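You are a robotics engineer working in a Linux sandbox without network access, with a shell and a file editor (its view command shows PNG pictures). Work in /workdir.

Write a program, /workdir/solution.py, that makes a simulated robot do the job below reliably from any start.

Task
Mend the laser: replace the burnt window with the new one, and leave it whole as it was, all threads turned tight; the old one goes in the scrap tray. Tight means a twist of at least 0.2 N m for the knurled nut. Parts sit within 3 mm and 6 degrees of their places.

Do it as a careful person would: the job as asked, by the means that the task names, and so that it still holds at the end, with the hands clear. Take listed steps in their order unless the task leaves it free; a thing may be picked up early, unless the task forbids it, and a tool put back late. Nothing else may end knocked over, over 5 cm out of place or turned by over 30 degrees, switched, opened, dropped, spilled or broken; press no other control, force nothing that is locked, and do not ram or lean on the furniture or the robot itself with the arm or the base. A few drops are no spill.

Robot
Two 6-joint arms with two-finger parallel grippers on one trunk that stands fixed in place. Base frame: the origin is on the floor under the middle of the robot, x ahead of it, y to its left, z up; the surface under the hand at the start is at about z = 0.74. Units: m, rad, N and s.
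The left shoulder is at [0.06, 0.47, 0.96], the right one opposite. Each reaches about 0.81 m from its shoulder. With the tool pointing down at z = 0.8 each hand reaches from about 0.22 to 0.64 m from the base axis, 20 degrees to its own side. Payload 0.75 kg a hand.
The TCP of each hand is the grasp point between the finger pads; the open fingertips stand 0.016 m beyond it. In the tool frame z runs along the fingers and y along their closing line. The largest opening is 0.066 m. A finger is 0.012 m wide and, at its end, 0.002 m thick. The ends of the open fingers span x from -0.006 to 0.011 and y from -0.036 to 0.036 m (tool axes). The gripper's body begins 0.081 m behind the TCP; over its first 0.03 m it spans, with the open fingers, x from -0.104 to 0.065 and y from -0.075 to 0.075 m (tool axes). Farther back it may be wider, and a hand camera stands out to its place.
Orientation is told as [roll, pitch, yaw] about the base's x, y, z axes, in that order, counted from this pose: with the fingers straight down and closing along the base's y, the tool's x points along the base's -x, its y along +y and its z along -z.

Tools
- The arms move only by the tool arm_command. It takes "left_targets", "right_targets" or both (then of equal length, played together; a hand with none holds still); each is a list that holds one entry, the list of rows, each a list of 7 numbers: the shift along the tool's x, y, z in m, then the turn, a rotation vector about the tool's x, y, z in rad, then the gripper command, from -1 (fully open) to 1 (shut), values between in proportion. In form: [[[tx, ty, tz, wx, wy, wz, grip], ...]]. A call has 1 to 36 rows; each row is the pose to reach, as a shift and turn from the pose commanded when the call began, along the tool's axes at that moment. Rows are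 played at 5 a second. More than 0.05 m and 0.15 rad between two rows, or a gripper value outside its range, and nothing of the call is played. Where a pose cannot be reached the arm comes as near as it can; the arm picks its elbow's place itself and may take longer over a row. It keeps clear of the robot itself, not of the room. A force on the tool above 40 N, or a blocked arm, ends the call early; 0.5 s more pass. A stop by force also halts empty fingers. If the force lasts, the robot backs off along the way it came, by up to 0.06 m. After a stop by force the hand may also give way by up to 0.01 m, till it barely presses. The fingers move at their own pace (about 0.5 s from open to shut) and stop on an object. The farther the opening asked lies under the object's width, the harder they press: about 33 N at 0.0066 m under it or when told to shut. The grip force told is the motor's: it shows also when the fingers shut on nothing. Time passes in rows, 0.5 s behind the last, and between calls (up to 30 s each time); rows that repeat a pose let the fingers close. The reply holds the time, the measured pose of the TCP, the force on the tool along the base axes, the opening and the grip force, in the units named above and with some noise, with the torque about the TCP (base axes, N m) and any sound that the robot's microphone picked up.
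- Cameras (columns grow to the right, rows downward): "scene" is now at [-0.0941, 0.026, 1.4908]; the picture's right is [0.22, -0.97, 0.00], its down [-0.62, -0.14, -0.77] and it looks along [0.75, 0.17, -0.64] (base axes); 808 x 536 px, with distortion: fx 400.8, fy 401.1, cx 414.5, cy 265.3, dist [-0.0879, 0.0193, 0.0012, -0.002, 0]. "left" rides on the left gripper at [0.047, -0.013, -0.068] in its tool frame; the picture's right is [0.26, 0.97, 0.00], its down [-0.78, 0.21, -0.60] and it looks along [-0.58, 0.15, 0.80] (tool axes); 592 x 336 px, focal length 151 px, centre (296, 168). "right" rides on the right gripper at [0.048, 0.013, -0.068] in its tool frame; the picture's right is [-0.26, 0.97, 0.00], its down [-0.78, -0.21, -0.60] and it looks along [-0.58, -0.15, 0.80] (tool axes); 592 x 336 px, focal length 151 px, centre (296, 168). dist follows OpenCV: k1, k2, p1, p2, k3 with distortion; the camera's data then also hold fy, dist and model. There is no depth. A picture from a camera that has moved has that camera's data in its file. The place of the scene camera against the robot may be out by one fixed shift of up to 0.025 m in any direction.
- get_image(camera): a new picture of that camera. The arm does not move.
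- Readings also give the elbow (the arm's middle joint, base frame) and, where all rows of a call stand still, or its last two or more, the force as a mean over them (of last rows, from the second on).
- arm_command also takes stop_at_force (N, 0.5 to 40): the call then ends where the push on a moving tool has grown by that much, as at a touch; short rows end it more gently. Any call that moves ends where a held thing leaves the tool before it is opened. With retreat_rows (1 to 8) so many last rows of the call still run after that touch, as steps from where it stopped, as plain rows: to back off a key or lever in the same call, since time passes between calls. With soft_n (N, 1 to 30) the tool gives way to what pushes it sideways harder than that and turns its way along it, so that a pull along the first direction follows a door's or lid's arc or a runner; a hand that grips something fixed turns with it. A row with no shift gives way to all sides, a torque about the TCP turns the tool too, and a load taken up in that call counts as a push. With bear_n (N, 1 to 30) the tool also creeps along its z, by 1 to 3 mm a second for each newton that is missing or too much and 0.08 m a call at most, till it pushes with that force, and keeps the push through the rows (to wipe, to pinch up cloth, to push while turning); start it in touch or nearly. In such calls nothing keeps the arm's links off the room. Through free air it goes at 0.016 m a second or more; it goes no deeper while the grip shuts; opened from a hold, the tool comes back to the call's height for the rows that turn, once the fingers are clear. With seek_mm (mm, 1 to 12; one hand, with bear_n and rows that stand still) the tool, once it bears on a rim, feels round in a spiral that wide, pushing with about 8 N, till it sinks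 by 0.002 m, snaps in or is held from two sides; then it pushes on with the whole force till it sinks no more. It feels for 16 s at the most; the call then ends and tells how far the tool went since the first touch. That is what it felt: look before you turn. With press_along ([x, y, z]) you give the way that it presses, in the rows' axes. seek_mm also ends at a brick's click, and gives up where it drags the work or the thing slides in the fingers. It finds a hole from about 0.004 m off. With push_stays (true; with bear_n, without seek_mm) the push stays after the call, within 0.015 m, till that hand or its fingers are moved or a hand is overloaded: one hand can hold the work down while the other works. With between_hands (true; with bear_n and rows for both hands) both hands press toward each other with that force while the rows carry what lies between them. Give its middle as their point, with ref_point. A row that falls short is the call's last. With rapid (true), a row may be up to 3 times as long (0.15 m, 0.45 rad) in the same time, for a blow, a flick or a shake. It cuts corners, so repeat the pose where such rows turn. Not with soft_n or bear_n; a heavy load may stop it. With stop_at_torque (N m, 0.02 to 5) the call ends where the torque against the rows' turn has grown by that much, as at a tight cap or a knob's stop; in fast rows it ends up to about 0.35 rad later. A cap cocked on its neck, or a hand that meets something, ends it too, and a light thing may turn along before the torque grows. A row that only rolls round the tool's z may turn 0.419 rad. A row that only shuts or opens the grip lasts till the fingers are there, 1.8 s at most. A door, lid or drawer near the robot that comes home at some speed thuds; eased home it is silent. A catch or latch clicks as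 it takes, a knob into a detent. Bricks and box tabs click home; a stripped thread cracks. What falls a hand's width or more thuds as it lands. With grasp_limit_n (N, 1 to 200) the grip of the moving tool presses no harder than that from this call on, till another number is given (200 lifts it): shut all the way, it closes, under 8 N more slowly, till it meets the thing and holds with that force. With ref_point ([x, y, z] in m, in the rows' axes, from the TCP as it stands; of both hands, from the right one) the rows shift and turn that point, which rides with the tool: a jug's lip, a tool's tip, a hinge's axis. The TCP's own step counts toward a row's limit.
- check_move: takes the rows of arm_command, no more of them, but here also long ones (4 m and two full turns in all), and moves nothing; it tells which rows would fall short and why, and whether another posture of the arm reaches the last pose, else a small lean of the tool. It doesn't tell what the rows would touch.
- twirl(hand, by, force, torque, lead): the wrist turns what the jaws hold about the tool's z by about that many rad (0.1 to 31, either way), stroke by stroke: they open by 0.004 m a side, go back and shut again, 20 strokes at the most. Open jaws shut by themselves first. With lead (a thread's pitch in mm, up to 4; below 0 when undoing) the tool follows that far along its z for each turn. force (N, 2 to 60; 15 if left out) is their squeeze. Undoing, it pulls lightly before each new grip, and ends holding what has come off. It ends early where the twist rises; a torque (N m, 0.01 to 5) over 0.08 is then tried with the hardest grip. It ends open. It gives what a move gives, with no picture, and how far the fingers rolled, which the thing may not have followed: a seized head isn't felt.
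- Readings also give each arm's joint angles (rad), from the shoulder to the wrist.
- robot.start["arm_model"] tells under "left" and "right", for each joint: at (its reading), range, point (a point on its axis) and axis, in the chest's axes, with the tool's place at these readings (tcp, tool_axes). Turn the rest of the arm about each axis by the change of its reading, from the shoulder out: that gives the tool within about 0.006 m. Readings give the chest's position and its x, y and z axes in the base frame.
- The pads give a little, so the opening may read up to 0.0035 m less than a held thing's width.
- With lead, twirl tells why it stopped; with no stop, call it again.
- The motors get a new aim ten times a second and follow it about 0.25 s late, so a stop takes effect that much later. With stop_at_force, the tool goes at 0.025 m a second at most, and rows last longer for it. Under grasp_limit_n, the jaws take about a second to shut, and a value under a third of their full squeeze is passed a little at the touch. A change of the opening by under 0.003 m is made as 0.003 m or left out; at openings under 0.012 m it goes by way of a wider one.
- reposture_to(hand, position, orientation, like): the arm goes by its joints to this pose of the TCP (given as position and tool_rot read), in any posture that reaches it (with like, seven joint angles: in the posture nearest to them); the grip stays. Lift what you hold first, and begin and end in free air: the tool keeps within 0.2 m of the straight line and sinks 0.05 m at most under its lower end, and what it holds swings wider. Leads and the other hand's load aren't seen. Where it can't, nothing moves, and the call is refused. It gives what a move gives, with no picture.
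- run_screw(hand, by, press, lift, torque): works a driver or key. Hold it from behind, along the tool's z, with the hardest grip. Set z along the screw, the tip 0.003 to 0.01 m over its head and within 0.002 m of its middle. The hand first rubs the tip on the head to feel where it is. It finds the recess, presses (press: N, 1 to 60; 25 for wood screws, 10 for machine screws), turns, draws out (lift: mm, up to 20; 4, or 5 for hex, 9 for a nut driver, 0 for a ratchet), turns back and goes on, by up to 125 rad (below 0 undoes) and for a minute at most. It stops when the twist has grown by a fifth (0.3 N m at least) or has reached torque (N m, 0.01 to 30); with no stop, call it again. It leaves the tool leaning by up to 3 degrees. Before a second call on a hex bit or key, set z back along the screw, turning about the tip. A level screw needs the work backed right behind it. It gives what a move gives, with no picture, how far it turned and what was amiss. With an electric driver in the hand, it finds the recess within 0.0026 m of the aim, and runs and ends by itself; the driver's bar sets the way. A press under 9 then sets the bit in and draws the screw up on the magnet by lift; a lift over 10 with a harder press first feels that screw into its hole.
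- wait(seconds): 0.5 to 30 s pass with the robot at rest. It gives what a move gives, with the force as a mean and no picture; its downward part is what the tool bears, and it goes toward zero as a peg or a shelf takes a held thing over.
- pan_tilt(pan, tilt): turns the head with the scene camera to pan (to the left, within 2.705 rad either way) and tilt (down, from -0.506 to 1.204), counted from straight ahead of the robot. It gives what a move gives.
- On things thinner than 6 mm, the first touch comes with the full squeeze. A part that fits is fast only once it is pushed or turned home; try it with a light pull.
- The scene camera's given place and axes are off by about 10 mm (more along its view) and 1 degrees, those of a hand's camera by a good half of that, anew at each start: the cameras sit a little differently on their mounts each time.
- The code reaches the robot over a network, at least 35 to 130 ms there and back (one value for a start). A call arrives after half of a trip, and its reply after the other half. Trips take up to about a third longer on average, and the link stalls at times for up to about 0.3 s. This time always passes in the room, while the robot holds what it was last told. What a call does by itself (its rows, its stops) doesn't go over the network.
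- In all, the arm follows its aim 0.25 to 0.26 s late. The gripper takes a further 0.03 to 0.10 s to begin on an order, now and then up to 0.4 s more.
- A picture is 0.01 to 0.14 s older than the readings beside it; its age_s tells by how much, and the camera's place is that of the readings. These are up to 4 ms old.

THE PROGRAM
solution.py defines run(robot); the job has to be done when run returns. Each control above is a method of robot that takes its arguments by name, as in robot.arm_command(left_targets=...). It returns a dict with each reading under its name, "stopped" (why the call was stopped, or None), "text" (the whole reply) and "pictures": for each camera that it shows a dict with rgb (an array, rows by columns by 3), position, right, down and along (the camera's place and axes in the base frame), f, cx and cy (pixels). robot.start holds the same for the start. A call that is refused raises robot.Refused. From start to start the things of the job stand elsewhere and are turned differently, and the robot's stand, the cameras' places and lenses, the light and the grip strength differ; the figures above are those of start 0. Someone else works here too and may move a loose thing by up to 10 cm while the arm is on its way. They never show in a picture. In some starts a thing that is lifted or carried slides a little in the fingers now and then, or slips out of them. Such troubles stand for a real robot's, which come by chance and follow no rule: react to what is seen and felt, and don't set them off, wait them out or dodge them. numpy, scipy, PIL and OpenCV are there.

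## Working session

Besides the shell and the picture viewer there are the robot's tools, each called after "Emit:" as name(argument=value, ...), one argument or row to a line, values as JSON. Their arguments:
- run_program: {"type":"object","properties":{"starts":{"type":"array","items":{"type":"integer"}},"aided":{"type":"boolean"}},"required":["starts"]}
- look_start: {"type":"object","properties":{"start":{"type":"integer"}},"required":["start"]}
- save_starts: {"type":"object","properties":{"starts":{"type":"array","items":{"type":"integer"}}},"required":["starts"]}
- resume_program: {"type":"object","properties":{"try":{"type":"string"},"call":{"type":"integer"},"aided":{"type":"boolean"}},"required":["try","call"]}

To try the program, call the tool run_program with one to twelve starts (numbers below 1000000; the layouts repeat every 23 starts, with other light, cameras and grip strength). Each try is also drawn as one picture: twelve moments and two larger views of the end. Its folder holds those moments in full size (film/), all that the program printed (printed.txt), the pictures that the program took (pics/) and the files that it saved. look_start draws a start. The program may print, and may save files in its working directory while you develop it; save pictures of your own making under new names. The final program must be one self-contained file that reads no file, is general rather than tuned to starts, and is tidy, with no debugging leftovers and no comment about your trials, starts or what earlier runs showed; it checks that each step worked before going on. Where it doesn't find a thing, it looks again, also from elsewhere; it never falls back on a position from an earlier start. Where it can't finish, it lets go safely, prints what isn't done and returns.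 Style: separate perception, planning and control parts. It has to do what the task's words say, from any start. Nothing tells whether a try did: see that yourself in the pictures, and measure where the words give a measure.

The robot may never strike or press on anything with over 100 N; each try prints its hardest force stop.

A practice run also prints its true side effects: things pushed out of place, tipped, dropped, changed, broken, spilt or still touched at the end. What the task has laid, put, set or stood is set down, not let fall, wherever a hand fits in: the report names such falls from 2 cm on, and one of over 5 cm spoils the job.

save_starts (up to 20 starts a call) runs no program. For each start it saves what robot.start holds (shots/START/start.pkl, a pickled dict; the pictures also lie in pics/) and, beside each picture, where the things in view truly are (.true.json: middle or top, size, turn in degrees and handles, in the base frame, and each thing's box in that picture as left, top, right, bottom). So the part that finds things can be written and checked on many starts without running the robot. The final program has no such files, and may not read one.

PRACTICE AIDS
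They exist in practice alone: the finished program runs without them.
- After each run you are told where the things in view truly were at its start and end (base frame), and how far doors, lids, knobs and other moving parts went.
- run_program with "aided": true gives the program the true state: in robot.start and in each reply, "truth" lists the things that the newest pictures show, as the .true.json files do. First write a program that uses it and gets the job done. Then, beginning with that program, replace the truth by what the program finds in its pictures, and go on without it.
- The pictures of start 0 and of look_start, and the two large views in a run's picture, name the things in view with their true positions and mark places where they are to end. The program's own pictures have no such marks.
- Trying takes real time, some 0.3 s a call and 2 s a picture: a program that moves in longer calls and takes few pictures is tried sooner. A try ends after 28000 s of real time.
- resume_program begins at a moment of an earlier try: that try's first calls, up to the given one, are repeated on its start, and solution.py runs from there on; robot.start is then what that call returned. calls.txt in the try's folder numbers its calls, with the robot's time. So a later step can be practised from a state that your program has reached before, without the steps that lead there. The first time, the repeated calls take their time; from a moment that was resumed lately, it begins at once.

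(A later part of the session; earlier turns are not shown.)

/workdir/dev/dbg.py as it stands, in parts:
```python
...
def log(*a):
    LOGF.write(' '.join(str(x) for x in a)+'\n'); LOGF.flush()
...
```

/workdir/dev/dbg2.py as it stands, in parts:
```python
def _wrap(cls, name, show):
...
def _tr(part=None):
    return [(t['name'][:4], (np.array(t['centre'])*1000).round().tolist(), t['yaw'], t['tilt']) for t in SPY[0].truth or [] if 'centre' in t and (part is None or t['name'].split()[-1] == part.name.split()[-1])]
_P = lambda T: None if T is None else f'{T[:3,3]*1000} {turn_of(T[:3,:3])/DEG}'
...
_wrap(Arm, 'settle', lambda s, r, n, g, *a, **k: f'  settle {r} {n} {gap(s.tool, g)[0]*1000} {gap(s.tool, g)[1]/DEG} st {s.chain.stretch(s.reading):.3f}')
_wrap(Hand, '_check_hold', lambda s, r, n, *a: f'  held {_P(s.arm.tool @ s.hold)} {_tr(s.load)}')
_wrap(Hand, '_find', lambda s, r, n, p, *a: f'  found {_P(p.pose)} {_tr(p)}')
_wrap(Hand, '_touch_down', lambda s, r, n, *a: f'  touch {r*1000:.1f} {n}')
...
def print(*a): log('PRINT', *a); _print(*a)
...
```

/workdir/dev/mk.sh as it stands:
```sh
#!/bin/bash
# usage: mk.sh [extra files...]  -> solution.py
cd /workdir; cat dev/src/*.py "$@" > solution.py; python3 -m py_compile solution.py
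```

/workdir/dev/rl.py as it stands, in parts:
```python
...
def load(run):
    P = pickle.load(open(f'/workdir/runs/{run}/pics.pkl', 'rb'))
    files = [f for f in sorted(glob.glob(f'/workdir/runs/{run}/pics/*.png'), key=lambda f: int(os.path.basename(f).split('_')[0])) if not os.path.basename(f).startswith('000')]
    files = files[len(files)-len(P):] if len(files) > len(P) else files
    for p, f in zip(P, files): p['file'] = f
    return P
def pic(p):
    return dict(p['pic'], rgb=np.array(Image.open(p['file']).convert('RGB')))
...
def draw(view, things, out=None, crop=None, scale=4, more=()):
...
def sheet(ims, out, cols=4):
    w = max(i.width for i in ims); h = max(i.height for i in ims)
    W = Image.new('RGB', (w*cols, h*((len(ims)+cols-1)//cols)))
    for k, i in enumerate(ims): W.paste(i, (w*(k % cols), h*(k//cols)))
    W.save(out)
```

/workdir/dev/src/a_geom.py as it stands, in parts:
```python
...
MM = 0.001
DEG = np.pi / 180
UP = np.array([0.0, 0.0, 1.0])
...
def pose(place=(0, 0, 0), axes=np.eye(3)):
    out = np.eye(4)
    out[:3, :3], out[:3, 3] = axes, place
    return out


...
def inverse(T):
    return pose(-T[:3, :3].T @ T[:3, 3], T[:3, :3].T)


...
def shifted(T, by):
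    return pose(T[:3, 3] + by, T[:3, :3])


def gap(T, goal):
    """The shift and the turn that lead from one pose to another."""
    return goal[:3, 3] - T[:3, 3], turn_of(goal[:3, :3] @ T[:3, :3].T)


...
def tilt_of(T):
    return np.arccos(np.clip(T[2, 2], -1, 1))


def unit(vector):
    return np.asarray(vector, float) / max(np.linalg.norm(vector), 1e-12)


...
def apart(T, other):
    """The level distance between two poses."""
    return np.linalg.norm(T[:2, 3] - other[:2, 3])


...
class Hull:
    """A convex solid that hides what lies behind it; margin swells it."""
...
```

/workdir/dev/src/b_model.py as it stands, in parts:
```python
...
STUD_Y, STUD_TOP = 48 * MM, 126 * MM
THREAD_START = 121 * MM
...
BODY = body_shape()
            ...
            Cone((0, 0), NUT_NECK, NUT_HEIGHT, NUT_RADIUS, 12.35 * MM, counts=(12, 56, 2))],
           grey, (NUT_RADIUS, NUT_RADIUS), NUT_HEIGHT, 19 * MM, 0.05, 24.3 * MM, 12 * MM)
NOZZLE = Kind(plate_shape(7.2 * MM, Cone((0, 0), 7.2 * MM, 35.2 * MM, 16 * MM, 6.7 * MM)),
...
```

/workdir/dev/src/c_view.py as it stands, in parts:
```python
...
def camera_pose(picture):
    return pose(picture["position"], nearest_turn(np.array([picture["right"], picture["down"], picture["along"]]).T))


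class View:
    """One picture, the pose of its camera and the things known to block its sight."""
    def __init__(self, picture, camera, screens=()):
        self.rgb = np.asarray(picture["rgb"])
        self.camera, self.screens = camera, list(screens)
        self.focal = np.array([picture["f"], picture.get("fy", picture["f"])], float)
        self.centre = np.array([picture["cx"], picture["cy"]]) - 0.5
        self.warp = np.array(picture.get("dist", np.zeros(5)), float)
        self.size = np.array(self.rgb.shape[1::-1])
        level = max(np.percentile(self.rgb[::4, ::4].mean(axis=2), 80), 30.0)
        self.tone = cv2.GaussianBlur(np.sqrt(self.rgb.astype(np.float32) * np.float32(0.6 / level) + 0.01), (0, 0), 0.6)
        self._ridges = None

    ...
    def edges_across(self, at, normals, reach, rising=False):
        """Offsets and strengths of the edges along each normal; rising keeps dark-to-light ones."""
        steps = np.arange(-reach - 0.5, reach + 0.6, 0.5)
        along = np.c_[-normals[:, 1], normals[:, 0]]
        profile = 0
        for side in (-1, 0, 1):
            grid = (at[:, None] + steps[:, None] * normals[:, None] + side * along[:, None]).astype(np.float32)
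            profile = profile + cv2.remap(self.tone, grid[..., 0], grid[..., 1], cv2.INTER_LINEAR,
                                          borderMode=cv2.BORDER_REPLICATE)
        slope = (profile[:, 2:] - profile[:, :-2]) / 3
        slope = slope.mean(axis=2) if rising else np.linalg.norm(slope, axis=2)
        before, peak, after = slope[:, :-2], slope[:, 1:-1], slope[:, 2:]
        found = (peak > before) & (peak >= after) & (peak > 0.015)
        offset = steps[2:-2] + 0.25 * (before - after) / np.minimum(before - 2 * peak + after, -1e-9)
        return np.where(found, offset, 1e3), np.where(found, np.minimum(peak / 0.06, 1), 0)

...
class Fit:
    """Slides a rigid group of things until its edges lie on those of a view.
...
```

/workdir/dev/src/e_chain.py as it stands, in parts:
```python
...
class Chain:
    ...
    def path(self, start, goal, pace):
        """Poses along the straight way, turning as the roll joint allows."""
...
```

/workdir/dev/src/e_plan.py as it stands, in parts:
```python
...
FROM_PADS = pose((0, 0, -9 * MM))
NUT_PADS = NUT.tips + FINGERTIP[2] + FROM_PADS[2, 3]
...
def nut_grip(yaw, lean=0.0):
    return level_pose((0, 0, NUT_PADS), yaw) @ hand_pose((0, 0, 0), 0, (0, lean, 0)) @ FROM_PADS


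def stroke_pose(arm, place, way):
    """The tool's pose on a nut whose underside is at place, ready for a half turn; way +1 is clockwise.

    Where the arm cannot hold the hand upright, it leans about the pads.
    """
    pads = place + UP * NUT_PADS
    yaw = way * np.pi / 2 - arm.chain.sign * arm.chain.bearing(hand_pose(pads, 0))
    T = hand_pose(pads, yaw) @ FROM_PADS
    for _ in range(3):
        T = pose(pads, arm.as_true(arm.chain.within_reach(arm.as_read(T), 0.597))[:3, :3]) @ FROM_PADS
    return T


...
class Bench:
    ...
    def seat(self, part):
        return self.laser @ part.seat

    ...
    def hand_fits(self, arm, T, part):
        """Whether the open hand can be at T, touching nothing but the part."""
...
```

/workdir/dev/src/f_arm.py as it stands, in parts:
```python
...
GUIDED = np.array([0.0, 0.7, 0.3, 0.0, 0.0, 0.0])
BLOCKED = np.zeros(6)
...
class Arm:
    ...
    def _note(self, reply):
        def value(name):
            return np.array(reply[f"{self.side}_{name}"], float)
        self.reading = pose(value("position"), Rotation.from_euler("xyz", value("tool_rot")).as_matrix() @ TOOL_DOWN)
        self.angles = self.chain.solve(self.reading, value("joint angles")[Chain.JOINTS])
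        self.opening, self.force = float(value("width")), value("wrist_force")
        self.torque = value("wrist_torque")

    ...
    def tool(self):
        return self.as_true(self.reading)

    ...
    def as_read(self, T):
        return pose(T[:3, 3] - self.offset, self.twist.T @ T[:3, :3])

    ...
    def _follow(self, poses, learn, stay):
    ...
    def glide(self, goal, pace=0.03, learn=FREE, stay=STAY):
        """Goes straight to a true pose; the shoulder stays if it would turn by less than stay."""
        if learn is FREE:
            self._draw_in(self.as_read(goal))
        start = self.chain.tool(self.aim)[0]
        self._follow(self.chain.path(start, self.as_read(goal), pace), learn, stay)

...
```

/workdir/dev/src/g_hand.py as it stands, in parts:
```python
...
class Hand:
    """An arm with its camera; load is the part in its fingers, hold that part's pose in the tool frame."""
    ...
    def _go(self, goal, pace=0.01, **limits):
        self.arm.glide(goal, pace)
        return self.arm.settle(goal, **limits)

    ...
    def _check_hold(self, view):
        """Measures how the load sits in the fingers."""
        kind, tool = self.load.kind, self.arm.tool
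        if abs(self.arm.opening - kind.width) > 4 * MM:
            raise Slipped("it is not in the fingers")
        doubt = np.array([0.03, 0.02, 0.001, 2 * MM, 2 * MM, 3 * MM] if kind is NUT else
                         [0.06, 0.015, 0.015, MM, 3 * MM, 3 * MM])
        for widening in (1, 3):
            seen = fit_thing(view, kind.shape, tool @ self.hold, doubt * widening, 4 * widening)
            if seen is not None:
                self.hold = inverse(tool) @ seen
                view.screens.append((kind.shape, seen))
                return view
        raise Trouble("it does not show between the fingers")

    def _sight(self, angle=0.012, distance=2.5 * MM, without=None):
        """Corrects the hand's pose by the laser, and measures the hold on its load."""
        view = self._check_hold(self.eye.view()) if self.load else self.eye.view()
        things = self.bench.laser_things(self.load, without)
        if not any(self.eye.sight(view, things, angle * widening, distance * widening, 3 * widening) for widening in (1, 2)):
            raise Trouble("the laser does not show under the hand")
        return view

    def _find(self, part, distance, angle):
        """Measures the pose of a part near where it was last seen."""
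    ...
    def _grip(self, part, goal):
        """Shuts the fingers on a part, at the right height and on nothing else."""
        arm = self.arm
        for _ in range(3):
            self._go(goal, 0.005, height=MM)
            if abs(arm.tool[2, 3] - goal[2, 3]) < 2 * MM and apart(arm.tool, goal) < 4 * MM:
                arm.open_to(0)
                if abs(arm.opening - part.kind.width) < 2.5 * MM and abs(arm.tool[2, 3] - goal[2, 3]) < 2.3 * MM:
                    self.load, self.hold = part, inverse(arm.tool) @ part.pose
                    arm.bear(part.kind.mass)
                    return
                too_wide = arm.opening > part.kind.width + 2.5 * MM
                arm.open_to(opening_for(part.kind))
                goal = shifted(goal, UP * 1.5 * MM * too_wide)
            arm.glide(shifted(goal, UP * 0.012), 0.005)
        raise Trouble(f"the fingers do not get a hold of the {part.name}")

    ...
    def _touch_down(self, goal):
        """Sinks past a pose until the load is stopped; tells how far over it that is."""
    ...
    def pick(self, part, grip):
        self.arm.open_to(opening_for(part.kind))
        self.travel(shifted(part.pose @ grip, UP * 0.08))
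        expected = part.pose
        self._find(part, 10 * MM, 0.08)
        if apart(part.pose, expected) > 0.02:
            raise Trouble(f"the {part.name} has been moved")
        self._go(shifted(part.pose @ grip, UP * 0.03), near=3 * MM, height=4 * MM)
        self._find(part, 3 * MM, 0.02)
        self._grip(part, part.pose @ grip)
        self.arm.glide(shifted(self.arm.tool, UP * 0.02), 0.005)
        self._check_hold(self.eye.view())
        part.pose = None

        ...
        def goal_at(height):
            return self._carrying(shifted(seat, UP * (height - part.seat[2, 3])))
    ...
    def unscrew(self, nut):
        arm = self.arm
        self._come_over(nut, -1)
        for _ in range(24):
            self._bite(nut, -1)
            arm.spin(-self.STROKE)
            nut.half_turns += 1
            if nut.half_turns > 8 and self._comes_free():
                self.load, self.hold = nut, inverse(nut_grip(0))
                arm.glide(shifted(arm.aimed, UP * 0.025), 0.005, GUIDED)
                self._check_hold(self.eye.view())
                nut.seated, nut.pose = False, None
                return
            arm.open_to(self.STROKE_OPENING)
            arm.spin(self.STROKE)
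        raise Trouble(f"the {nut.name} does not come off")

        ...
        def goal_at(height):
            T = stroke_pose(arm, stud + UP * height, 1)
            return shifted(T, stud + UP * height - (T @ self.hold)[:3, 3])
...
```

```bash
cd /workdir; sed -n '53,72p;133,195p' runs/038_start5/log.txt | grep -v "^#.*image" | cut -c1-220; ls runs/038_start5/pics/*.png | xargs -n1 basename | tr '\n' ' '
```

```text
   fit 0.87 54 [0.  0.4 0. ] [-0.2 -0.2  0. ]
  held [493.1 157.9 864.2] [-1.8  1.1 54.1] [('knur', [495.0, 156.0, 879.0], 58.0, 1), ('knur', [388.0, 278.0, 753.0], 131.0, 0)]
   fit 0.71 167 [0.1 0.1 0. ] [ 0.2 -0.1 -0.5]
  sight True twist [ 2.6 -1.9 -1.3] offset [-1.4  1.9 -3. ]
#27 t943 arm l 33r [ 0.8 -0.1 -6.4] g1.00  p[493.4 159.4 893.6] r[-0.8  3.3 55.4] F[0.3 0.8 1.4] T[16. 30. -3.] w24.6 gf33.3  
#28 t944 arm l 5r [-0.1 -0.5  1.6] g1.00  p[493.2 159.3 889.8] r[ 0.4  3.3 55.7] F[ 7.4 -4.4  6.7] T[24. 46. -5.] w24.6 gf33.3  
#29 t945 arm l 1r [-0.3  0.5  5.4] g1.00  p[493.1 159.4 889.7] r[-0.1  3.3 55.7] F[ 9. -6. 11.] T[39. 61. -8.] w24.6 gf33.1  
  touch -1.8 2
   fit 0.84 53 [-0.1  0.5 -0. ] [-0.4  0.1  0.6]
  held [490.6 160.  859.8] [-1.5  1.7 54.5] [('knur', [493.0, 158.0, 874.0], 59.0, 0), ('knur', [388.0, 278.0, 753.0], 131.0, 0)]
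   fit 0.76 174 [-0. -0.  0.] [ 0.2 -0.  -0.6]
  sight True twist [ 2.7 -1.9 -1.3] offset [-1.6  1.9 -2.4]
#31 t949 arm l 16r [ 0.2  0.1 -0. ] g1.00  p[491.6 157.  889.3] r[   0.1   -3.5 -121.6] F[ 4.8 -3.5  9.7] T[17. 15. 10.] w24.6 gf33.4  
#32 t951 arm l 2r [0. 0. 0.] g-0.15  p[492.5 157.2 889.2] r[   0.3   -3.5 -122.3] F[-1.4  0.5  1. ] T[14. 30. -3.] w37.5 gf0.1  
#33 t953 arm l 8r [ 0.2  0.1 -0. ] g-0.15  p[494.3 157.2 888. ] r[-1.   3.2 54.8] F[-3.1  2.3  0. ] T[-13. -11.   3.] w37.5 gf0.0  
= start_nut left done in 20
#34 t954 arm l 1r [ 1.  -0.3 -6.3] g-0.15  p[492.7 157.9 888.7] r[-0.4  3.3 55.6] F[-7.7  5.5 -4.6] T[-13. -34.   0.] w37.5 gf0.1  
  settle True 1 [ 0.6 -0.6  1.7] [ 0.2  0.4 -0.1] st 0.547
#84 t1058 arm l 16r [ 0.2  0.1 -0. ] g1.00 {'stop_at_torque': 0.15} p[491.6 157.9 886.8] r[-1.9  2.6 18.2] F[-8.4  5.3 -0.5] T[-18. -40. -27.] w24.6 gf32.9 stopped in row 4 (left hand): the torque grew by the amount aske
#85 t1058 arm l 1r [ 0. -0. -0.] g1.00  p[491.7 157.9 886.8] r[-2.   2.6 17.6] F[ 2.5 -2.2  1. ] T[19. 22. 28.] w24.6 gf32.8  
#86 t1059 arm l 1r [ 0. -0. -0.] g1.00  p[491.7 157.9 886.8] r[-2.1  2.5 15. ] F[-1.7  0.1 -0.2] T[18. -6. 32.] w24.6 gf32.8  
#87 t1060 arm l 1r [ 0. -0. -0.] g1.00  p[491.7 158.  886.7] r[-2.2  2.4 12.4] F[-3.4  1.2 -0.5] T[ 15. -11.  38.] w24.6 gf33.2  
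#88 t1061 arm l 1r [ 0. -0. -0.] g1.00  p[491.7 158.  886.7] r[-2.3  2.3  9.4] F[-2.9  0.8 -0.3] T[ 16. -12.  42.] w24.6 gf33.2  
#89 t1062 arm l 1r [ 0. -0. -0.] g1.00  p[491.7 158.  886.7] r[-2.4  2.2  6.8] F[-2.   0.2 -0.3] T[18. -3. 49.] w24.6 gf33.1  
  twist True 5 0.49
#90 t1063 arm l 2r [0. 0. 0.] g-0.52  p[491.7 158.  886.7] r[-2.5  2.1  5.3] F[ 3.9 -2.5  1.6] T[16. 30.  1.] w50.4 gf0.0  
#91 t1066 arm l 11r [ -0.3  -5.3 -38.5] g-0.52  p[493.6 156.7 920.2] r[-3.2  1.1  5.1] F[-6.5  5.5 -4.1] T[-18. -21.   0.] w50.4 gf0.0  
   fit 0.72 617 [ 0.4  0.5 -0.1] [0.4 0.1 0.9]
  sight True twist [ 2.3 -2.4 -1.2] offset [-2.   1.8 -3.3]
   fit 0.81 66 [-0.2 -0.1 -0. ] [-0.6  0.8 -1.1]
= tighten left done in 59
#93 t1067 arm l 1r [0. 0. 0.] g-0.52  p[493.7 156.3 921.6] r[-3.2  1.1  5.1] F[-7.2  4.4 -4.8] T[-24. -25.  -3.] w50.4 gf0.1  
== STEP screw the right nut tight t=1067 real=683
#94 t1068 arm l 2r [0. 0. 0.] g-0.34  p[493.9 156.1 921.8] r[-3.2  1.1  5.1] F[ 3.5 -2.2  0.4] T[15. 32. -6.] w44.4 gf0.1  
#95 t1069 arm l 2r [  1.1  -0.3 -26.3] g-0.34  p[492.1 157.7 941.1] r[-2.5  1.9  4.8] F[-3.5  3.  -6.2] T[-21. -25.   3.] w44.4 gf0.0  
#96 t1072 arm l 10r [ 20.1  11.  -64.5] g-0.34  p[ 473.4  170.2 1011.3] r[-2.9  1.6  4.6] F[-7.3  6.1 -7. ] T[-22. -27.   0.] w44.4 gf0.0  
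#97 t1074 arm l 7r [-0.8  5.  74. ] g-0.34  p[472.  169.6 939.1] r[-3.1  1.5  4. ] F[10.8 -6.8  2.4] T[23. 23.  3.] w44.4 gf0.1  
#98 t1078 arm l 19r [ 77.3 108.9  -9.6] g-0.34  p[388.  273.  945.2] r[ 1.6  2.9 91.3] F[ 4.2 -2.7 -1.2] T[ -1. -14.  -2.] w44.4 gf0.2  
#99 t1081 arm l 11r [-5.5 -3.2 92.6] g-0.34  p[389.2 273.8 855.7] r[ 1.8  2.9 91.2] F[ 2.9 -1.3  0.8] T[10. 12. -3.] w44.4 gf0.0  
   fit 0.48 67 [ 0. -0.  0.] [ 0.9 -0.5 -0.8]
!! TROUBLE in _find: the right nut is not where it was
PRINT The right nut: the right nut is not where it was; trying again.
#101 t1083 arm l 2r [0. 0. 0.] g-1.00  p[389.2 273.9 855.6] r[ 1.8  2.9 91.2] F[ 1.7 -0.8 -0.1] T[-2.  3.  4.] w66.0 gf0.0  
#102 t1085 arm l 10r [  0.3  -0.1 -29.2] g-1.00  p[388.1 276.1 881.1] r[ 2.2  2.2 91.7] F[-3.1  1.3 -3.3] T[ 0. -1. -2.] w66.0 gf0.1  
#103 t1088 arm l 11r [  1.7   2.7 -61.6] g-1.00  p[388.7 276.2 942.5] r[ 2.4  2.3 91.5] F[ 2.8 -1.9 -2.1] T[-11. -14.   1.] w66.0 gf0.0  
#104 t1089 arm r 2r [0. 0. 0.] g-1.00  p[ 289.5 -415.8 1065.8] r[6.8 3.2 0.4] F[-0.3 -0.8 -0.4] T[-3. -1.  1.] w66.0 gf0.1  
#105 t1094 arm l 20r [-139.   102.2 -110.7] g-1.00  p[ 287.2  417.  1056.1] r[-2.6  1.7  1.1] F[ 4.7 -0.7  3.6] T[-6. -6.  6.] w66.0 gf0.0  
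   fit 0.71 150 [-0.1  0.2  0.4] [-9.1  2.1 -0.9]
= search scrap tray [491.9 386.1 740. ] [0.  0.  0.4] [('scra', [498.0, 380.0, 755.0], -90.0, 0)]
   fit 0.70 69 [ 0.  -0.1 -0. ] [-24.9  -6.4  -2.1]
= search right nut [365.1 272.6 740. ] [ 0.  0. -0.] [('knur', [493.0, 158.0, 868.0], 28.0, 0), ('knur', [388.0, 278.0, 753.0], 131.0, 0)]
#108 t1097 arm l 2r [0. 0. 0.] g-0.34  p[ 286.6  417.1 1055.4] r[-2.8  1.9  1.1] F[ 0.5  0.2 -1. ] T[-14. -23.  -1.] w44.1 gf0.0  
#109 t1102 arm l 19r [ -83.9 -146.5  114.1] g-0.34  p[367.2 269.9 940.3] r[ 2.5  2.2 91.6] F[ 1.1  0.1 -1.5] T[22. 25. -8.] w44.1 gf0.0  
#110 t1104 arm l 11r [-6.2 -2.8 91.6] g-0.34  p[368.6 269.  851.4] r[ 2.3  2.4 91.2] F[ 4.4 -2.8  0.8] T[ 7. 21.  3.] w44.1 gf0.0  
   fit 0.61 65 [-0. -0.  0.] [21.8  6.6 -0.9]
  found [386.9 279.2 739.1] [-0. -0. -0.] [('knur', [493.0, 158.0, 868.0], 28.0, 0), ('knur', [388.0, 278.0, 753.0], 131.0, 0)]
!! TROUBLE in pick: the right nut has been moved
PRINT The right nut: the right nut has been moved; trying again.
#112 t1106 arm l 2r [0. 0. 0.] g-1.00  p[368.2 269.3 851.1] r[ 2.3  2.4 91.2] F[ 5.4 -3.9  1. ] T[ 5. 28. -3.] w66.0 gf0.1  
#113 t1109 arm l 10r [  0.5  -0.1 -26.8] g-1.00  p[368.  271.8 874.2] r[ 2.5  1.8 91.3] F[-3.6  3.1 -3.4] T[-19. -20.   4.] w66.0 gf0.1  
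#114 t1111 arm l 10r [  3.6   4.1 -67.4] g-1.00  p[366.  270.8 942.1] r[ 2.4  2.1 91.1] F[ 1.1 -1.1 -2.4] T[17. 16.  0.] w66.0 gf0.0  
#115 t1112 arm r 2r [0. 0. 0.] g-1.00  p[ 289.5 -415.8 1065.8] r[6.8 3.2 0.4] F[-0.3 -0.8 -0.5] T[0. 1. 1.] w66.0 gf0.1  
#116 t1117 arm l 20r [-145.    80.  -113.9] g-1.00  p[ 286.5  417.4 1056.1] r[-2.7  1.9  1.1] F[-4.6  1.2 -6.4] T[-11. -33.   0.] w66.0 gf0.0  
   fit 0.70 150 [-0.1  0.2  0.4] [-9.2  2.2 -0.9]
= search scrap tray [491.8 386.2 740. ] [0.  0.  0.4] [('scra', [498.0, 380.0, 755.0], -90.0, 0)]
   fit 0.71 69 [ 0.  -0.1 -0. ] [-24.8  -6.6  -2.1]
= search right nut [365.2 272.4 740. ] [ 0.  0. -0.] [('knur', [493.0, 158.0, 868.0], 28.0, 0), ('knur', [388.0, 278.0, 753.0], 131.0, 0)]
#119 t1120 arm l 2r [0. 0. 0.] g-0.34  p[ 287.   417.8 1056.7] r[-2.9  1.8  1.1] F[-5.4 -0.4 -6.4] T[  2. -29.   5.] w44.1 gf0.1  
#120 t1125 arm l 19r [ -82.8 -145.9  116.8] g-0.34  p[367.9 270.1 939.6] r[ 2.8  2.1 91.1] F[-3.2  3.2 -2.5] T[12.  7. -6.] w44.1 gf0.1  
#121 t1127 arm l 11r [-5.1 -1.2 91.7] g-0.34  p[367.9 269.  850.9] r[ 2.4  2.4 90.8] F[ 5.1 -2.6  0.6] T[ 5. 14.  4.] w44.1 gf0.0  
   fit 0.64 64 [-0.  0. -0.] [21.8  6.2 -0.1]
  found [387.  278.7 739.9] [-0.  0. -0.] [('knur', [493.0, 158.0, 868.0], 28.0, 0), ('knur', [388.0, 278.0, 753.0], 131.0, 0)]
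!! TROUBLE in pick: the right nut has been moved
556_left.png 558_left.png 562_left.png 567_left.png 570_left.png 573_left.png 576_left.png 580_left.png 644_left.png 652_left.png 659_scene.png 660_scene.png 664_left.png 670_scene.png 671_scene.png 675_left.png 681_scene.png 682_scene.png 686_left.png 692_scene.png 693_scene.png 697_left.png 703_scene.png 704_scene.png 708_left.png 
```

```bash
cd /workdir; cat >> dev/rl.py <<'E'
def unraw(things):
    out = []
    for sh, T in things:
        if isinstance(sh, str): sh = BODY if sh == 'BODY' else globals()[sh].shape
        else:
            hs = []
            for c, pl in sh:
                h = Hull.__new__(Hull); h.corners, h.planes = c, pl; hs.append(h)
            sh = hs
        out.append((sh, T))
    return out
def fits(run):
    P = {p['n']: p for p in load(run)}
    F = pickle.load(open(f'/workdir/runs/{run}/fits.pkl', 'rb'))
    for f in F: f['p'] = P[max(n for n in P if n <= f['n'])]; f['name'] = f['things'][0][0]
    return F
def fview(f): return View(pic(f['p']), f['camera'], unraw(f['screens']))
def fthings(f, motion=None): return [(s, (f['motion'] if motion is None else motion) @ T) for s, T in unraw(f['things'])]
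def refit(f): return Fit(fview(f), unraw(f['things']), f['pivot'], f['doubt'], f['tries'])
def show(fs, out='/tmp/a.png', cols=4):
    ims = []
    for f in fs:
        im = draw(fview(f), fthings(f), crop='auto'); ImageDraw.Draw(im).text((3, 3), f"{f['n']} {f['name']} {f['score']:.2f}", fill=(255, 255, 0)); ims.append(im)
    sheet(ims, out, cols)
E
cat > /tmp/t1.py <<'E'
exec(open('/workdir/dev/rl.py').read())
F=[f for f in fits('038_start5') if f['name']=='NUT']
show(F[:2]+F[7:13])
E
python3 /tmp/t1.py
```

```text
(no output)
```

View /tmp/a.png

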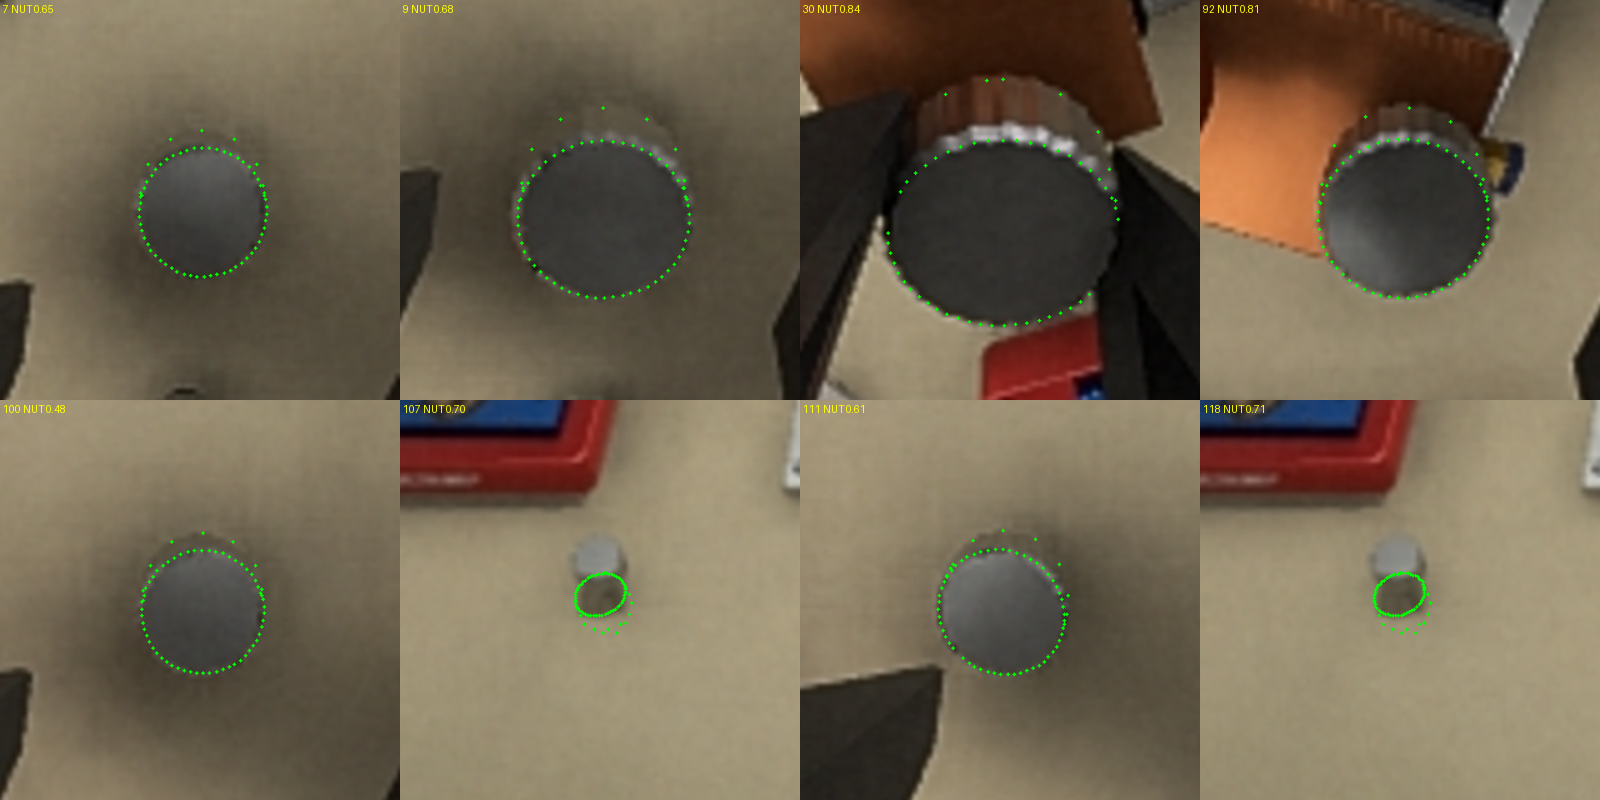

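```bash
cd /workdir; cat > /tmp/t1.py <<'E'
exec(open('/workdir/dev/rl.py').read())
F=fits('038_start5')
for f in F[:24]:
    out=[]
    for k,sig in ((0,1),(0.7,1.0),(1.2,1.0),(1.8,1.0)):
        v=fview(f)
        s=cv2.GaussianBlur(v.rgb.astype(np.float32),(0,0),sig); level=max(np.percentile(v.rgb[::4, ::4].mean(axis=2), 80), 30.0)
        hue=(s[...,2]-s[...,0])/(s[...,2]+s[...,0]+0.25*level)
        v.tone=np.dstack([v.tone,k*hue]).astype(np.float32)
        g=Fit(v,unraw(f['things']),f['pivot'],f['doubt'],f['tries'])
        out.append(f'{g.score:.2f} {(g.change[3:]*1000).round(1)}')
    print(f['n'],f['name'],*out)
E
python3 /tmp/t1.py
```

```text
7 NUT 0.65 [-0.9  0.4 -0.5] 0.69 [-1.   0.3 -0.4] 0.74 [-1.1  0.2 -0.3] 0.84 [-1.1  0.2 -0.5]
9 NUT 0.68 [ 1.2  0.1 -1.7] 0.70 [ 1.2  0.1 -1.7] 0.71 [ 1.   0.1 -1.6] 0.71 [ 0.8 -0.1 -1.2]
13 NUT 0.72 [-0.1 -0.4  0.4] 0.73 [-0.  -0.4  0.3] 0.75 [-0.  -0.4  0.3] 0.77 [-0.  -0.5  0.3]
18 NUT 0.82 [-0.1 -0.1 -0.3] 0.83 [-0.2 -0.2 -0.3] 0.83 [-0.2 -0.2 -0.4] 0.84 [-0.1 -0.3 -0.5]
18 BODY 0.78 [ 0.3 -1.6  0.1] 0.78 [ 0.3 -1.6  0. ] 0.82 [ 0.2 -1.6  0.1] 0.79 [ 0.2 -1.6  0.1]
21 NUT 0.82 [-0.5 -0.1  0.5] 0.83 [-0.4 -0.1  0.4] 0.84 [-0.3 -0.2  0.2] 0.84 [-0.3 -0.2  0.2]
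21 BODY 0.74 [ 0.  -0.2 -0.4] 0.74 [ 0.  -0.3 -0.5] 0.74 [ 0.  -0.3 -0.5] 0.75 [ 0.  -0.3 -0.5]
23 NUT 0.83 [-0.3 -0.   0.3] 0.84 [-0.4 -0.   0.2] 0.84 [-0.2 -0.1 -0. ] 0.85 [-0.3 -0.1  0.1]
23 BODY 0.74 [ 0.  -0.1 -0.2] 0.74 [ 0.  -0.1 -0.1] 0.75 [-0.  -0.1 -0.1] 0.76 [-0.  -0.1 -0.2]
26 NUT 0.87 [-0.2 -0.2  0. ] 0.87 [-0.2 -0.2  0. ] 0.84 [-0.2 -0.1  0.1] 0.80 [-0.2 -0.1  0.1]
26 BODY 0.71 [ 0.2 -0.1 -0.5] 0.71 [ 0.2 -0.1 -0.4] 0.72 [ 0.2 -0.1 -0.4] 0.73 [ 0.2 -0.2 -0.5]
30 NUT 0.84 [-0.4  0.1  0.6] 0.83 [-0.5  0.2  0.7] 0.79 [-0.5  0.2  0.9] 0.76 [-0.6  0.3  1. ]
30 BODY 0.76 [ 0.2 -0.  -0.6] 0.76 [ 0.2 -0.  -0.6] 0.77 [ 0.2 -0.  -0.6] 0.79 [ 0.2 -0.  -0.6]
92 BODY 0.72 [0.4 0.1 0.9] 0.72 [0.5 0.1 0.9] 0.72 [0.5 0.  0.9] 0.70 [0.3 0.1 1. ]
92 NUT 0.81 [-0.6  0.8 -1.1] 0.81 [-0.6  0.8 -1.1] 0.83 [-0.6  0.8 -1.2] 0.83 [-0.6  0.9 -1.3]
100 NUT 0.48 [ 0.9 -0.5 -0.8] 0.56 [ 0.8 -0.3 -1.1] 0.67 [ 0.9 -0.3 -1.5] 0.83 [ 1.  -0.3 -1.6]
106 TRAY 0.71 [-9.1  2.1 -0.9] 0.71 [-9.2  2.2 -0.9] 0.71 [-9.1  2.3 -0.9] 0.71 [-9.1  2.5 -0.9]
107 NUT 0.70 [-24.9  -6.4  -2.1] 0.61 [-4.5 -0.2 -0.4] 0.70 [-4.5 -0.3 -0.4] 0.80 [-4.5 -0.6 -0.4]
111 NUT 0.61 [21.8  6.6 -0.9] 0.65 [21.8  6.5 -0.9] 0.69 [21.7  6.4 -0.9] 0.76 [21.5  6.6 -1.3]
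117 TRAY 0.70 [-9.2  2.2 -0.9] 0.71 [-9.2  2.2 -0.9] 0.70 [-9.1  2.4 -0.9] 0.71 [-9.2  2.6 -0.9]
118 NUT 0.71 [-24.8  -6.6  -2.1] 0.71 [-24.9  -6.6  -2.1] 0.70 [-4.4 -0.3 -0.4] 0.81 [-4.5 -0.6 -0.4]
122 NUT 0.64 [21.8  6.2 -0.1] 0.66 [21.8  6.4 -0.4] 0.70 [21.7  6.4 -0.5] 0.74 [21.6  6.4 -0.7]
128 TRAY 0.71 [-9.2  2.1 -0.9] 0.71 [-9.2  2.2 -0.9] 0.71 [-9.1  2.4 -0.9] 0.70 [-9.1  2.5 -0.9]
129 NUT 0.71 [-24.8  -6.5  -2.1] 0.65 [-3.9 -0.3 -0.3] 0.73 [-4.  -0.4 -0.3] 0.85 [-4.1 -0.7 -0.4]
```

```bash
cd /workdir; cat > dev/ed.py <<'E'
def sub(f, a, b):
    p='/workdir/dev/src/'+f; s=open(p).read(); assert s.count(a)==1,(f,s.count(a),a); open(p,'w').write(s.replace(a,b))
E
python3 - <<'E'
exec(open('/workdir/dev/ed.py').read())
sub('c_view.py','''        self.tone = cv2.GaussianBlur(np.sqrt(self.rgb.astype(np.float32) * np.float32(0.6 / level) + 0.01), (0, 0), 0.6)
''','''        light = self.rgb.astype(np.float32) / np.float32(level)
        r, _, b = cv2.split(cv2.GaussianBlur(light, (0, 0), 1.0))
        # Edges are looked for in the three colours and in the hue, which parts steel from shadow.
        self.tone = np.dstack([cv2.GaussianBlur(np.sqrt(0.6 * light + 0.01), (0, 0), 0.6), 1.5 * (b - r) / (b + r + 0.25)])
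''')
sub('c_view.py','slope = slope.mean(axis=2) if rising','slope = slope[..., :3].mean(axis=2) if rising')
sub('b_model.py','NUT_HEIGHT, 19 * MM, 0.05','NUT_HEIGHT, 23 * MM, 0.05')
E
cat > /tmp/t1.py <<'E'
exec(open('/workdir/dev/rl.py').read())
# false scores on the bare table
for run in ['037_start0','037_start5']+[os.path.basename(d) for d in sorted(glob.glob('/workdir/runs/03[34]_*'))]:
    out=[]
    for cam in ('left','right'):
        f=f'/workdir/runs/{run}/pics/000_{cam}.png'
        if not os.path.exists(f): continue
        j=json.load(open(f[:-3]+'json')); j['rgb']=np.array(Image.open(f).convert('RGB'))
        v=View(j,camera_pose(j))
        sm=cv2.GaussianBlur(v.tone,(0,0),4); flat=np.linalg.norm(cv2.Laplacian(sm,cv2.CV_32F),axis=2)+np.linalg.norm(cv2.Sobel(sm,cv2.CV_32F,1,0,scale=1/8),axis=2)+np.linalg.norm(cv2.Sobel(sm,cv2.CV_32F,0,1,scale=1/8),axis=2)
        ys,xs=np.nonzero((cv2.dilate(flat,np.ones((9,9)))<0.004)&(sm[...,1]>0.55)); k=np.random.default_rng(0).choice(len(ys),500)
        at=np.c_[xs[k],ys[k]].astype(float); nr=np.tile([1.,0],(500,1)); r=[]
        for t in (v.tone[...,:3].copy(), v.tone):
            v.tone=t; o,s=v.edges_across(at,nr,3); r.append((s*np.exp(-.5*(o/.8)**2)).max(1).mean())
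        out.append(f'{r[0]:.2f}/{r[1]:.2f}')
    print(run,*out,end=' | ')
E
python3 /tmp/t1.py
```

```text
037_start0 0.00/0.00 0.00/0.00 | 037_start5 0.00/0.00 0.00/0.00 | 033_start46 0.00/0.00 0.00/0.00 | 033_start47 0.00/0.00 0.00/0.00 | 033_start48 0.00/0.00 0.00/0.00 | 033_start49 0.00/0.00 0.00/0.00 | 033_start50 0.01/0.01 0.00/0.00 | 033_start51 0.00/0.00 0.00/0.00 | 033_start52 0.00/0.00 0.00/0.00 | 033_start53 0.00/0.00 0.00/0.00 | 033_start54 0.00/0.00 0.00/0.00 | 033_start55 0.00/0.00 0.00/0.00 | 033_start56 0.00/0.00 0.00/0.00 | 033_start57 0.00/0.00 0.00/0.00 | 034_start58 0.00/0.00 0.00/0.00 | 034_start59 0.00/0.00 0.00/0.00 | 034_start60 0.00/0.00 0.00/0.00 | 034_start61 0.00/0.00 0.00/0.00 | 034_start62 0.00/0.00 0.00/0.00 | 034_start63 0.01/0.01 0.00/0.00 | 034_start64 0.00/0.00 0.00/0.00 | 034_start65 0.00/0.00 0.00/0.00 | 034_start66 0.01/0.01 0.00/0.00 | 034_start67 0.01/0.01 0.00/0.00 | 034_start68 0.00/0.00 0.00/0.00 | 
```

```bash
cd /workdir; python3 - <<'E'
exec(open('/workdir/dev/ed.py').read())
sub('e_plan.py','''def stroke_pose(arm, place, way):''','''def squared(hold):
    """A part's pose in the tool frame once the pads have centred it, with its x along their closing line."""
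    x, z = np.array([0, np.copysign(1, hold[1, 0]), 0]), unit(hold[:3, 2] * (1, 0, 1))
    return pose(hold[:3, 3] * (1, 0, 1), np.c_[x, np.cross(z, x), z])


def stroke_pose(arm, place, way):''')
sub('g_hand.py','self.load, self.hold = part, inverse(arm.tool) @ part.pose','self.load, self.hold = part, squared(inverse(arm.tool) @ part.pose)')
sub('g_hand.py','''                self.load, self.hold = nut, inverse(nut_grip(0))
''','''                pads = (arm.tool @ inverse(FROM_PADS))[:3, 3]
                self.load, self.hold = nut, squared(inverse(arm.tool) @ pose(pads - UP * NUT_PADS))
''')
sub('g_hand.py','[0.03, 0.02, 0.001, 2 * MM, 2 * MM, 3 * MM] if','[0.012, 0.002, 0.001, 0.5 * MM, 2 * MM, 3 * MM] if')
sub('g_hand.py','''        expected = part.pose
        self._find(part, 10 * MM, 0.08)
        if apart(part.pose, expected) > 0.02:
''','''        expected = part.pose
        self._find(part, 10 * MM, 0.08)
        if apart(part.pose, expected) > 0.015 and not self.bench.hand_fits(self.arm, part.pose @ grip, part):
''')
E
python3 - <<'E'
s=open('/workdir/dev/dbg2.py').read()
s=s.replace("f'  held {_P(s.arm.tool @ s.hold)} {_tr(s.load)}'","f'  held {_P(s.arm.tool @ s.hold)} in {s.hold[:3,3]*1000} {_tr(s.load)}'")
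s=s.replace("_wrap(Hand, '_find',","_wrap(Hand, '_sight', lambda s, r, n, *a, **k: s.load and f'  toseat {gap(s.bench.seat(s.load), s.arm.tool @ s.hold)[0]*1000} tilt {tilt_of(s.arm.tool @ s.hold)/DEG:.1f}')\n_wrap(Hand, '_find',")
open('/workdir/dev/dbg2.py','w').write(s)
E
ls runs/038_start5/*.py; tail -3 runs/038_start5/calls.txt; dev/mk.sh dev/dbg.py runs/037_start5/state03_493.py dev/dbg2.py
```

```text
runs/038_start5/solution.py
runs/038_start5/state02_93.py
runs/038_start5/state03_1.py
651 1202.5 s arm_command
652 1207.1 s arm_command
653 1208.1 s arm_command
```

Emit:
resume_program(
  try="037_start5",
  call=493,
  aided=true,
)

```text
start 5: the program ran to its end; ended at 1398 s after 262 calls; force stops 0; side effects: none; picture: runs/039_start5/film.png
truly, at the start (base frame, m): new window middle [0.42, -0.211, 0.75], turned -36.0 degrees; air jet block middle [0.493, 0.11, 0.84], turned -90.0 degrees; copper nozzle middle [0.493, 0.11, 0.865], turned -90.0 degrees; knurled nut middle [0.493, 0.158, 0.868], turned -90.0 degrees; knurled nut middle [0.493, 0.062, 0.868], turned -90.0 degrees; burnt window middle [0.493, 0.11, 0.826], turned -90.0 degrees; scrap tray top [0.498, 0.38, 0.744], turned -90.0 degrees; clean pad middle [0.47, -0.188, 0.742], turned -123.0 degrees
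truly, at the end (base frame, m): new window middle [0.494, 0.109, 0.826], turned -90.0 degrees; air jet block middle [0.494, 0.11, 0.84], turned -90.0 degrees; copper nozzle middle [0.494, 0.109, 0.865], turned -90.0 degrees; knurled nut middle [0.493, 0.158, 0.868], turned 36.0 degrees; knurled nut middle [0.493, 0.062, 0.868], turned 58.0 degrees; burnt window middle [0.501, 0.382, 0.75], turned -90.0 degrees; scrap tray top [0.498, 0.38, 0.744], turned -90.0 degrees; scrap tray middle [0.498, 0.38, 0.755], turned -90.0 degrees; clean pad middle [0.47, -0.188, 0.742], turned -123.0 degrees
The left nut: the left nut does not go onto its stud; trying again.
The right nut: the right nut does not go onto its stud; trying again.
The laser is mended, and the burnt window lies in the scrap tray.
```

```bash
cd /workdir; grep "held\|toseat\|touch\|TROUBLE\|^= \|twist T\|twist F" runs/039_start5/log.txt | sed "s/, ('knur', \[388.0, 278.0, 753.0\], 131.0, 0)//; s/('knur', \[493.0, 158.0, 868.0\], 36.0, 0), //" | cut -c1-170
```

```text
  held [397.7 219.4 757.6] [ -0.1   0.  179.6] in [-0.3  0.3 28. ] [('knur', [399.0, 219.0, 774.0], 93.0, 0)]
= pick left done in 12
  held [492.4 158.7 891.9] [ -0.8   0.3 144. ] in [-0.4  0.3 28.5] [('knur', [493.0, 157.0, 907.0], 59.0, 1)]
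  toseat [ 0.5  1.2 36.9] tilt 0.7
  held [491.1 159.5 876. ] [  0.3   0.5 144.4] in [-0.2  0.4 28.3] [('knur', [493.0, 157.0, 891.0], 59.0, 1)]
  toseat [-0.6  0.7 21.2] tilt 0.4
  held [492.  159.1 873.7] [ -0.4   1.1 144.5] in [ 0.1  0.5 28. ] [('knur', [494.0, 156.0, 889.0], 59.0, 1)]
  toseat [ 0.2 -0.2 19. ] tilt 0.8
  touch 2.8 2
  held [492.9 158.8 864. ] [ -0.7   1.4 144.4] in [ 0.2  0.4 27.8] [('knur', [495.0, 156.0, 879.0], 59.0, 1)]
  toseat [ 1.1 -0.4  9.5] tilt 1.3
  touch 3.6 2
  held [492.6 157.9 864.6] [ -0.7   1.6 144.3] in [ 0.3  0.3 27.8] [('knur', [494.0, 156.0, 879.0], 59.0, 0)]
  toseat [ 0.9 -1.3  9.8] tilt 1.4
  touch 3.9 2
  held [492.6 157.6 865.1] [ -0.9   1.9 144.2] in [ 0.5  0.3 27.6] [('knur', [495.0, 156.0, 879.0], 59.0, 1)]
  toseat [ 1.  -1.4 10.2] tilt 1.7
  touch 4.3 1
  held [493.  159.5 865.5] [ -0.2   1.6 144.1] in [ 0.6  0.3 27.3] [('knur', [495.0, 157.0, 879.0], 59.0, 1)]
  toseat [ 1.1  0.2 10.4] tilt 1.3
!! TROUBLE in start_nut: the left nut does not go onto its stud
  held [492.7 158.8 892.1] [  0.4   1.7 144.1] in [ 0.4  0.3 27.9] [('knur', [495.0, 156.0, 906.0], 59.0, 1)]
  toseat [ 1.3 -0.4 35.9] tilt 1.3
  held [492.3 158.7 879.2] [  0.5   1.9 144.1] in [ 0.4  0.2 27.9] [('knur', [494.0, 156.0, 895.0], 59.0, 1)]
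  toseat [ 0.4 -0.6 24.7] tilt 1.3
  held [491.6 158.6 871.3] [  0.3   2.1 144.3] in [ 0.7  0.2 27.5] [('knur', [494.0, 157.0, 886.0], 59.0, 1)]
  toseat [-0.2 -0.5 16.4] tilt 1.7
  touch 3.2 2
  held [492.1 158.2 864.7] [ -0.5   2.5 144.3] in [ 1.1  0.3 27. ] [('knur', [494.0, 157.0, 879.0], 59.0, 1)]
  toseat [ 0.4 -1.1 10.3] tilt 2.2
  touch 5.2 1
  held [492.6 158.8 866.2] [  0.    2.6 144.4] in [ 1.   0.2 27. ] [('knur', [495.0, 157.0, 879.0], 59.0, 1)]
  toseat [ 1.  -0.4 11. ] tilt 2.0
  touch -1.2 2
  held [490.4 159.7 860.3] [  0.2   2.8 144. ] in [ 1.3  0.3 26.5] [('knur', [493.0, 158.0, 874.0], 59.0, 0)]
  toseat [-1.4  0.6  6. ] tilt 2.1
= start_nut left done in 20
  twist True 6 0.33
= tighten left done in 60
  held [386.5 280.2 758.3] [0.5 0.2 0.1] in [-0.4 -0.  26.8] [('knur', [388.0, 279.0, 772.0], 131.0, 0)]
= pick left done in 15
  held [495.6  63.1 892.5] [ -2.2  -7.  -43.3] in [-0.8 -0.2 27.2] [('knur', [497.0, 61.0, 904.0], 90.0, 8)]
  toseat [ 4.8 -0.9 37.3] tilt 6.8
  held [493.3  63.3 876.2] [ -1.4  -4.5 -43.2] in [-0.7 -0.2 27.1] [('knur', [493.0, 63.0, 890.0], 89.0, 6)]
  toseat [ 0.   0.3 20.6] tilt 4.3
  held [492.3  63.2 871.4] [ -1.2  -4.  -43. ] in [-0.6 -0.2 27. ] [('knur', [492.0, 62.0, 884.0], 90.0, 5)]
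  toseat [-0.6 -0.1 16.5] tilt 4.1
  touch 6.1 1
  held [496.3  61.9 867.5] [ -1.   -4.7 -43.3] in [-0.5 -0.2 26.7] [('knur', [496.0, 61.0, 881.0], 89.0, 5)]
  toseat [ 2.9 -1.5 12.5] tilt 4.7
  touch 5.9 1
  held [494.5  62.6 867. ] [ -0.8  -4.3 -43. ] in [-0.5 -0.2 26.6] [('knur', [494.0, 62.0, 879.0], 90.0, 5)]
  toseat [ 1.4 -0.4 12.2] tilt 4.3
  touch 6.1 1
  held [494.7  62.2 867.2] [ -0.7  -4.4 -43.4] in [-0.5 -0.2 26.6] [('knur', [495.0, 62.0, 879.0], 89.0, 5)]
  toseat [ 1.6 -0.9 12.2] tilt 4.4
  touch 6.3 1
  held [493.8  62.4 867.3] [ -0.9  -4.2 -43.4] in [-0.5 -0.2 26.6] [('knur', [494.0, 62.0, 879.0], 89.0, 4)]
  toseat [ 0.8 -0.8 12.1] tilt 4.1
!! TROUBLE in start_nut: the right nut does not go onto its stud
  held [494.1  63.2 893.8] [ -1.4  -6.  -43. ] in [-0.8 -0.2 26.9] [('knur', [494.0, 62.0, 906.0], 90.0, 6)]
  toseat [ 0.9 -0.3 39.1] tilt 6.1
  held [493.7  63.4 878.8] [ -0.9  -4.9 -43. ] in [-0.7 -0.2 26.8] [('knur', [493.0, 63.0, 891.0], 90.0, 5)]
  toseat [ 0.2  0.4 23.9] tilt 4.9
  held [493.6  63.  872.9] [ -0.6  -4.4 -43.1] in [-0.9 -0.2 27. ] [('knur', [494.0, 62.0, 885.0], 90.0, 5)]
  toseat [ 0.9 -0.1 17.8] tilt 4.4
  touch 0.1 2
  held [493.7  62.8 861.6] [ -0.6  -4.  -43.2] in [-0.9 -0.2 26.5] [('knur', [493.0, 62.0, 874.0], 90.0, 0)]
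  toseat [ 0.4 -0.5  6.2] tilt 3.8
= start_nut left done in 18
  twist True 5 0.45
= tighten left done in 74
= search scrap tray [491.9 386.4 740. ] [0.  0.  0.4] [('scra', [498.0, 380.0, 755.0], -90.0, 0)]
= search burnt window [502.5 384.9 744. ] [0.  0.  0.7] [('new ', [494.0, 109.0, 826.0], -90.0, 0), ('burn', [501.0, 382.0, 750.0], -90.0, 0)]
```

```bash
cd /workdir; cat > dev/x2.py <<'E'
class Done(Exception): pass
def _exp(self, goal_at):
    arm=self.arm
    for off, push in (((2.0,-1.5,0),4),((-3.0,2.5,0),2.5),((2.5,1.5,0),6)):
        off=np.array(off)*MM
        self._go(shifted(goal_at(STUD_TOP+0.006),off),0.005,near=0.8*MM,height=2.5*MM)
        above=self._touch_down(shifted(goal_at(THREAD_START),off))
        c=shifted(goal_at(THREAD_START), off+UP*(above-push*MM)); z0=arm.tool[2,3]
        log('EXP',off*1000,push,'above',round(above*1000,1),'at',gap(c,arm.tool)[0]*1000)
        if above<1.5*MM: continue
        ang=0
        for k in range(18):
            w=(2+k*0.45)*MM
            a=ang+np.arange(1,6)*np.pi/5; ang=a[-1]
            arm._follow([arm.as_read(shifted(c,(w*np.cos(x),w*np.sin(x),0))) for x in a],BLOCKED,0.05)
            log('EXP  w',round(w*1000,1),'cmd',round(w*1000*np.cos(ang),1),'at',gap(c,arm.tool)[0]*1000, 'F', arm.force)
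            if arm.tool[2,3]<z0-1.5*MM: break
        self._touch_down(goal_at(THREAD_START)); self._sight(0.008,1.5*MM)
        arm.glide(goal_at(STUD_TOP+0.008),0.003,GUIDED)
    off=np.array((2.5,-2,0))*MM
    self._go(shifted(goal_at(STUD_TOP+0.004),off),0.005,near=0.8*MM,height=2.5*MM)
    r=arm.robot.arm_command(left_targets=[[[0,0,0,0,0,0,1]]*3],bear_n=8,seek_mm=6)
    log('EXP seek',r['text']); arm._note(r); self._sight(0.008,1.5*MM)
    raise Done
Hand._feel_onto_stud=_exp
_run=run
def run(robot):
    try: _run(robot)
    except Done: pass
E
dev/mk.sh dev/dbg.py runs/037_start5/state03_493.py dev/dbg2.py dev/x2.py
```

```text
(no output)
```

Emit:
resume_program(
  try="037_start5",
  call=493,
  aided=true,
)

```text
start 5: the program ran to its end; ended at 1002 s after 65 calls; force stops 0; side effects: head nut0 is still touched; picture: runs/040_start5/film.png
truly, at the start (base frame, m): new window middle [0.42, -0.211, 0.75], turned -36.0 degrees; air jet block middle [0.493, 0.11, 0.84], turned -90.0 degrees; copper nozzle middle [0.493, 0.11, 0.865], turned -90.0 degrees; knurled nut middle [0.493, 0.158, 0.868], turned -90.0 degrees; knurled nut middle [0.493, 0.062, 0.868], turned -90.0 degrees; burnt window middle [0.493, 0.11, 0.826], turned -90.0 degrees; scrap tray top [0.498, 0.38, 0.744], turned -90.0 degrees; clean pad middle [0.47, -0.188, 0.742], turned -123.0 degrees
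truly, at the end (base frame, m): new window middle [0.494, 0.109, 0.826], turned -90.0 degrees; air jet block middle [0.494, 0.11, 0.84], turned -90.0 degrees; copper nozzle middle [0.494, 0.109, 0.865], turned -90.0 degrees; knurled nut middle [0.5, 0.151, 0.868], turned 59.0 degrees; knurled nut middle [0.388, 0.278, 0.753], turned 131.0 degrees; burnt window middle [0.501, 0.382, 0.75], turned -90.0 degrees; scrap tray top [0.498, 0.38, 0.744], turned -90.0 degrees; leaflet middle [0.755, 0.147, 0.873], turned -73.0 degrees; scrap tray middle [0.498, 0.38, 0.755], turned -90.0 degrees; clean pad middle [0.47, -0.188, 0.742], turned -123.0 degrees
```

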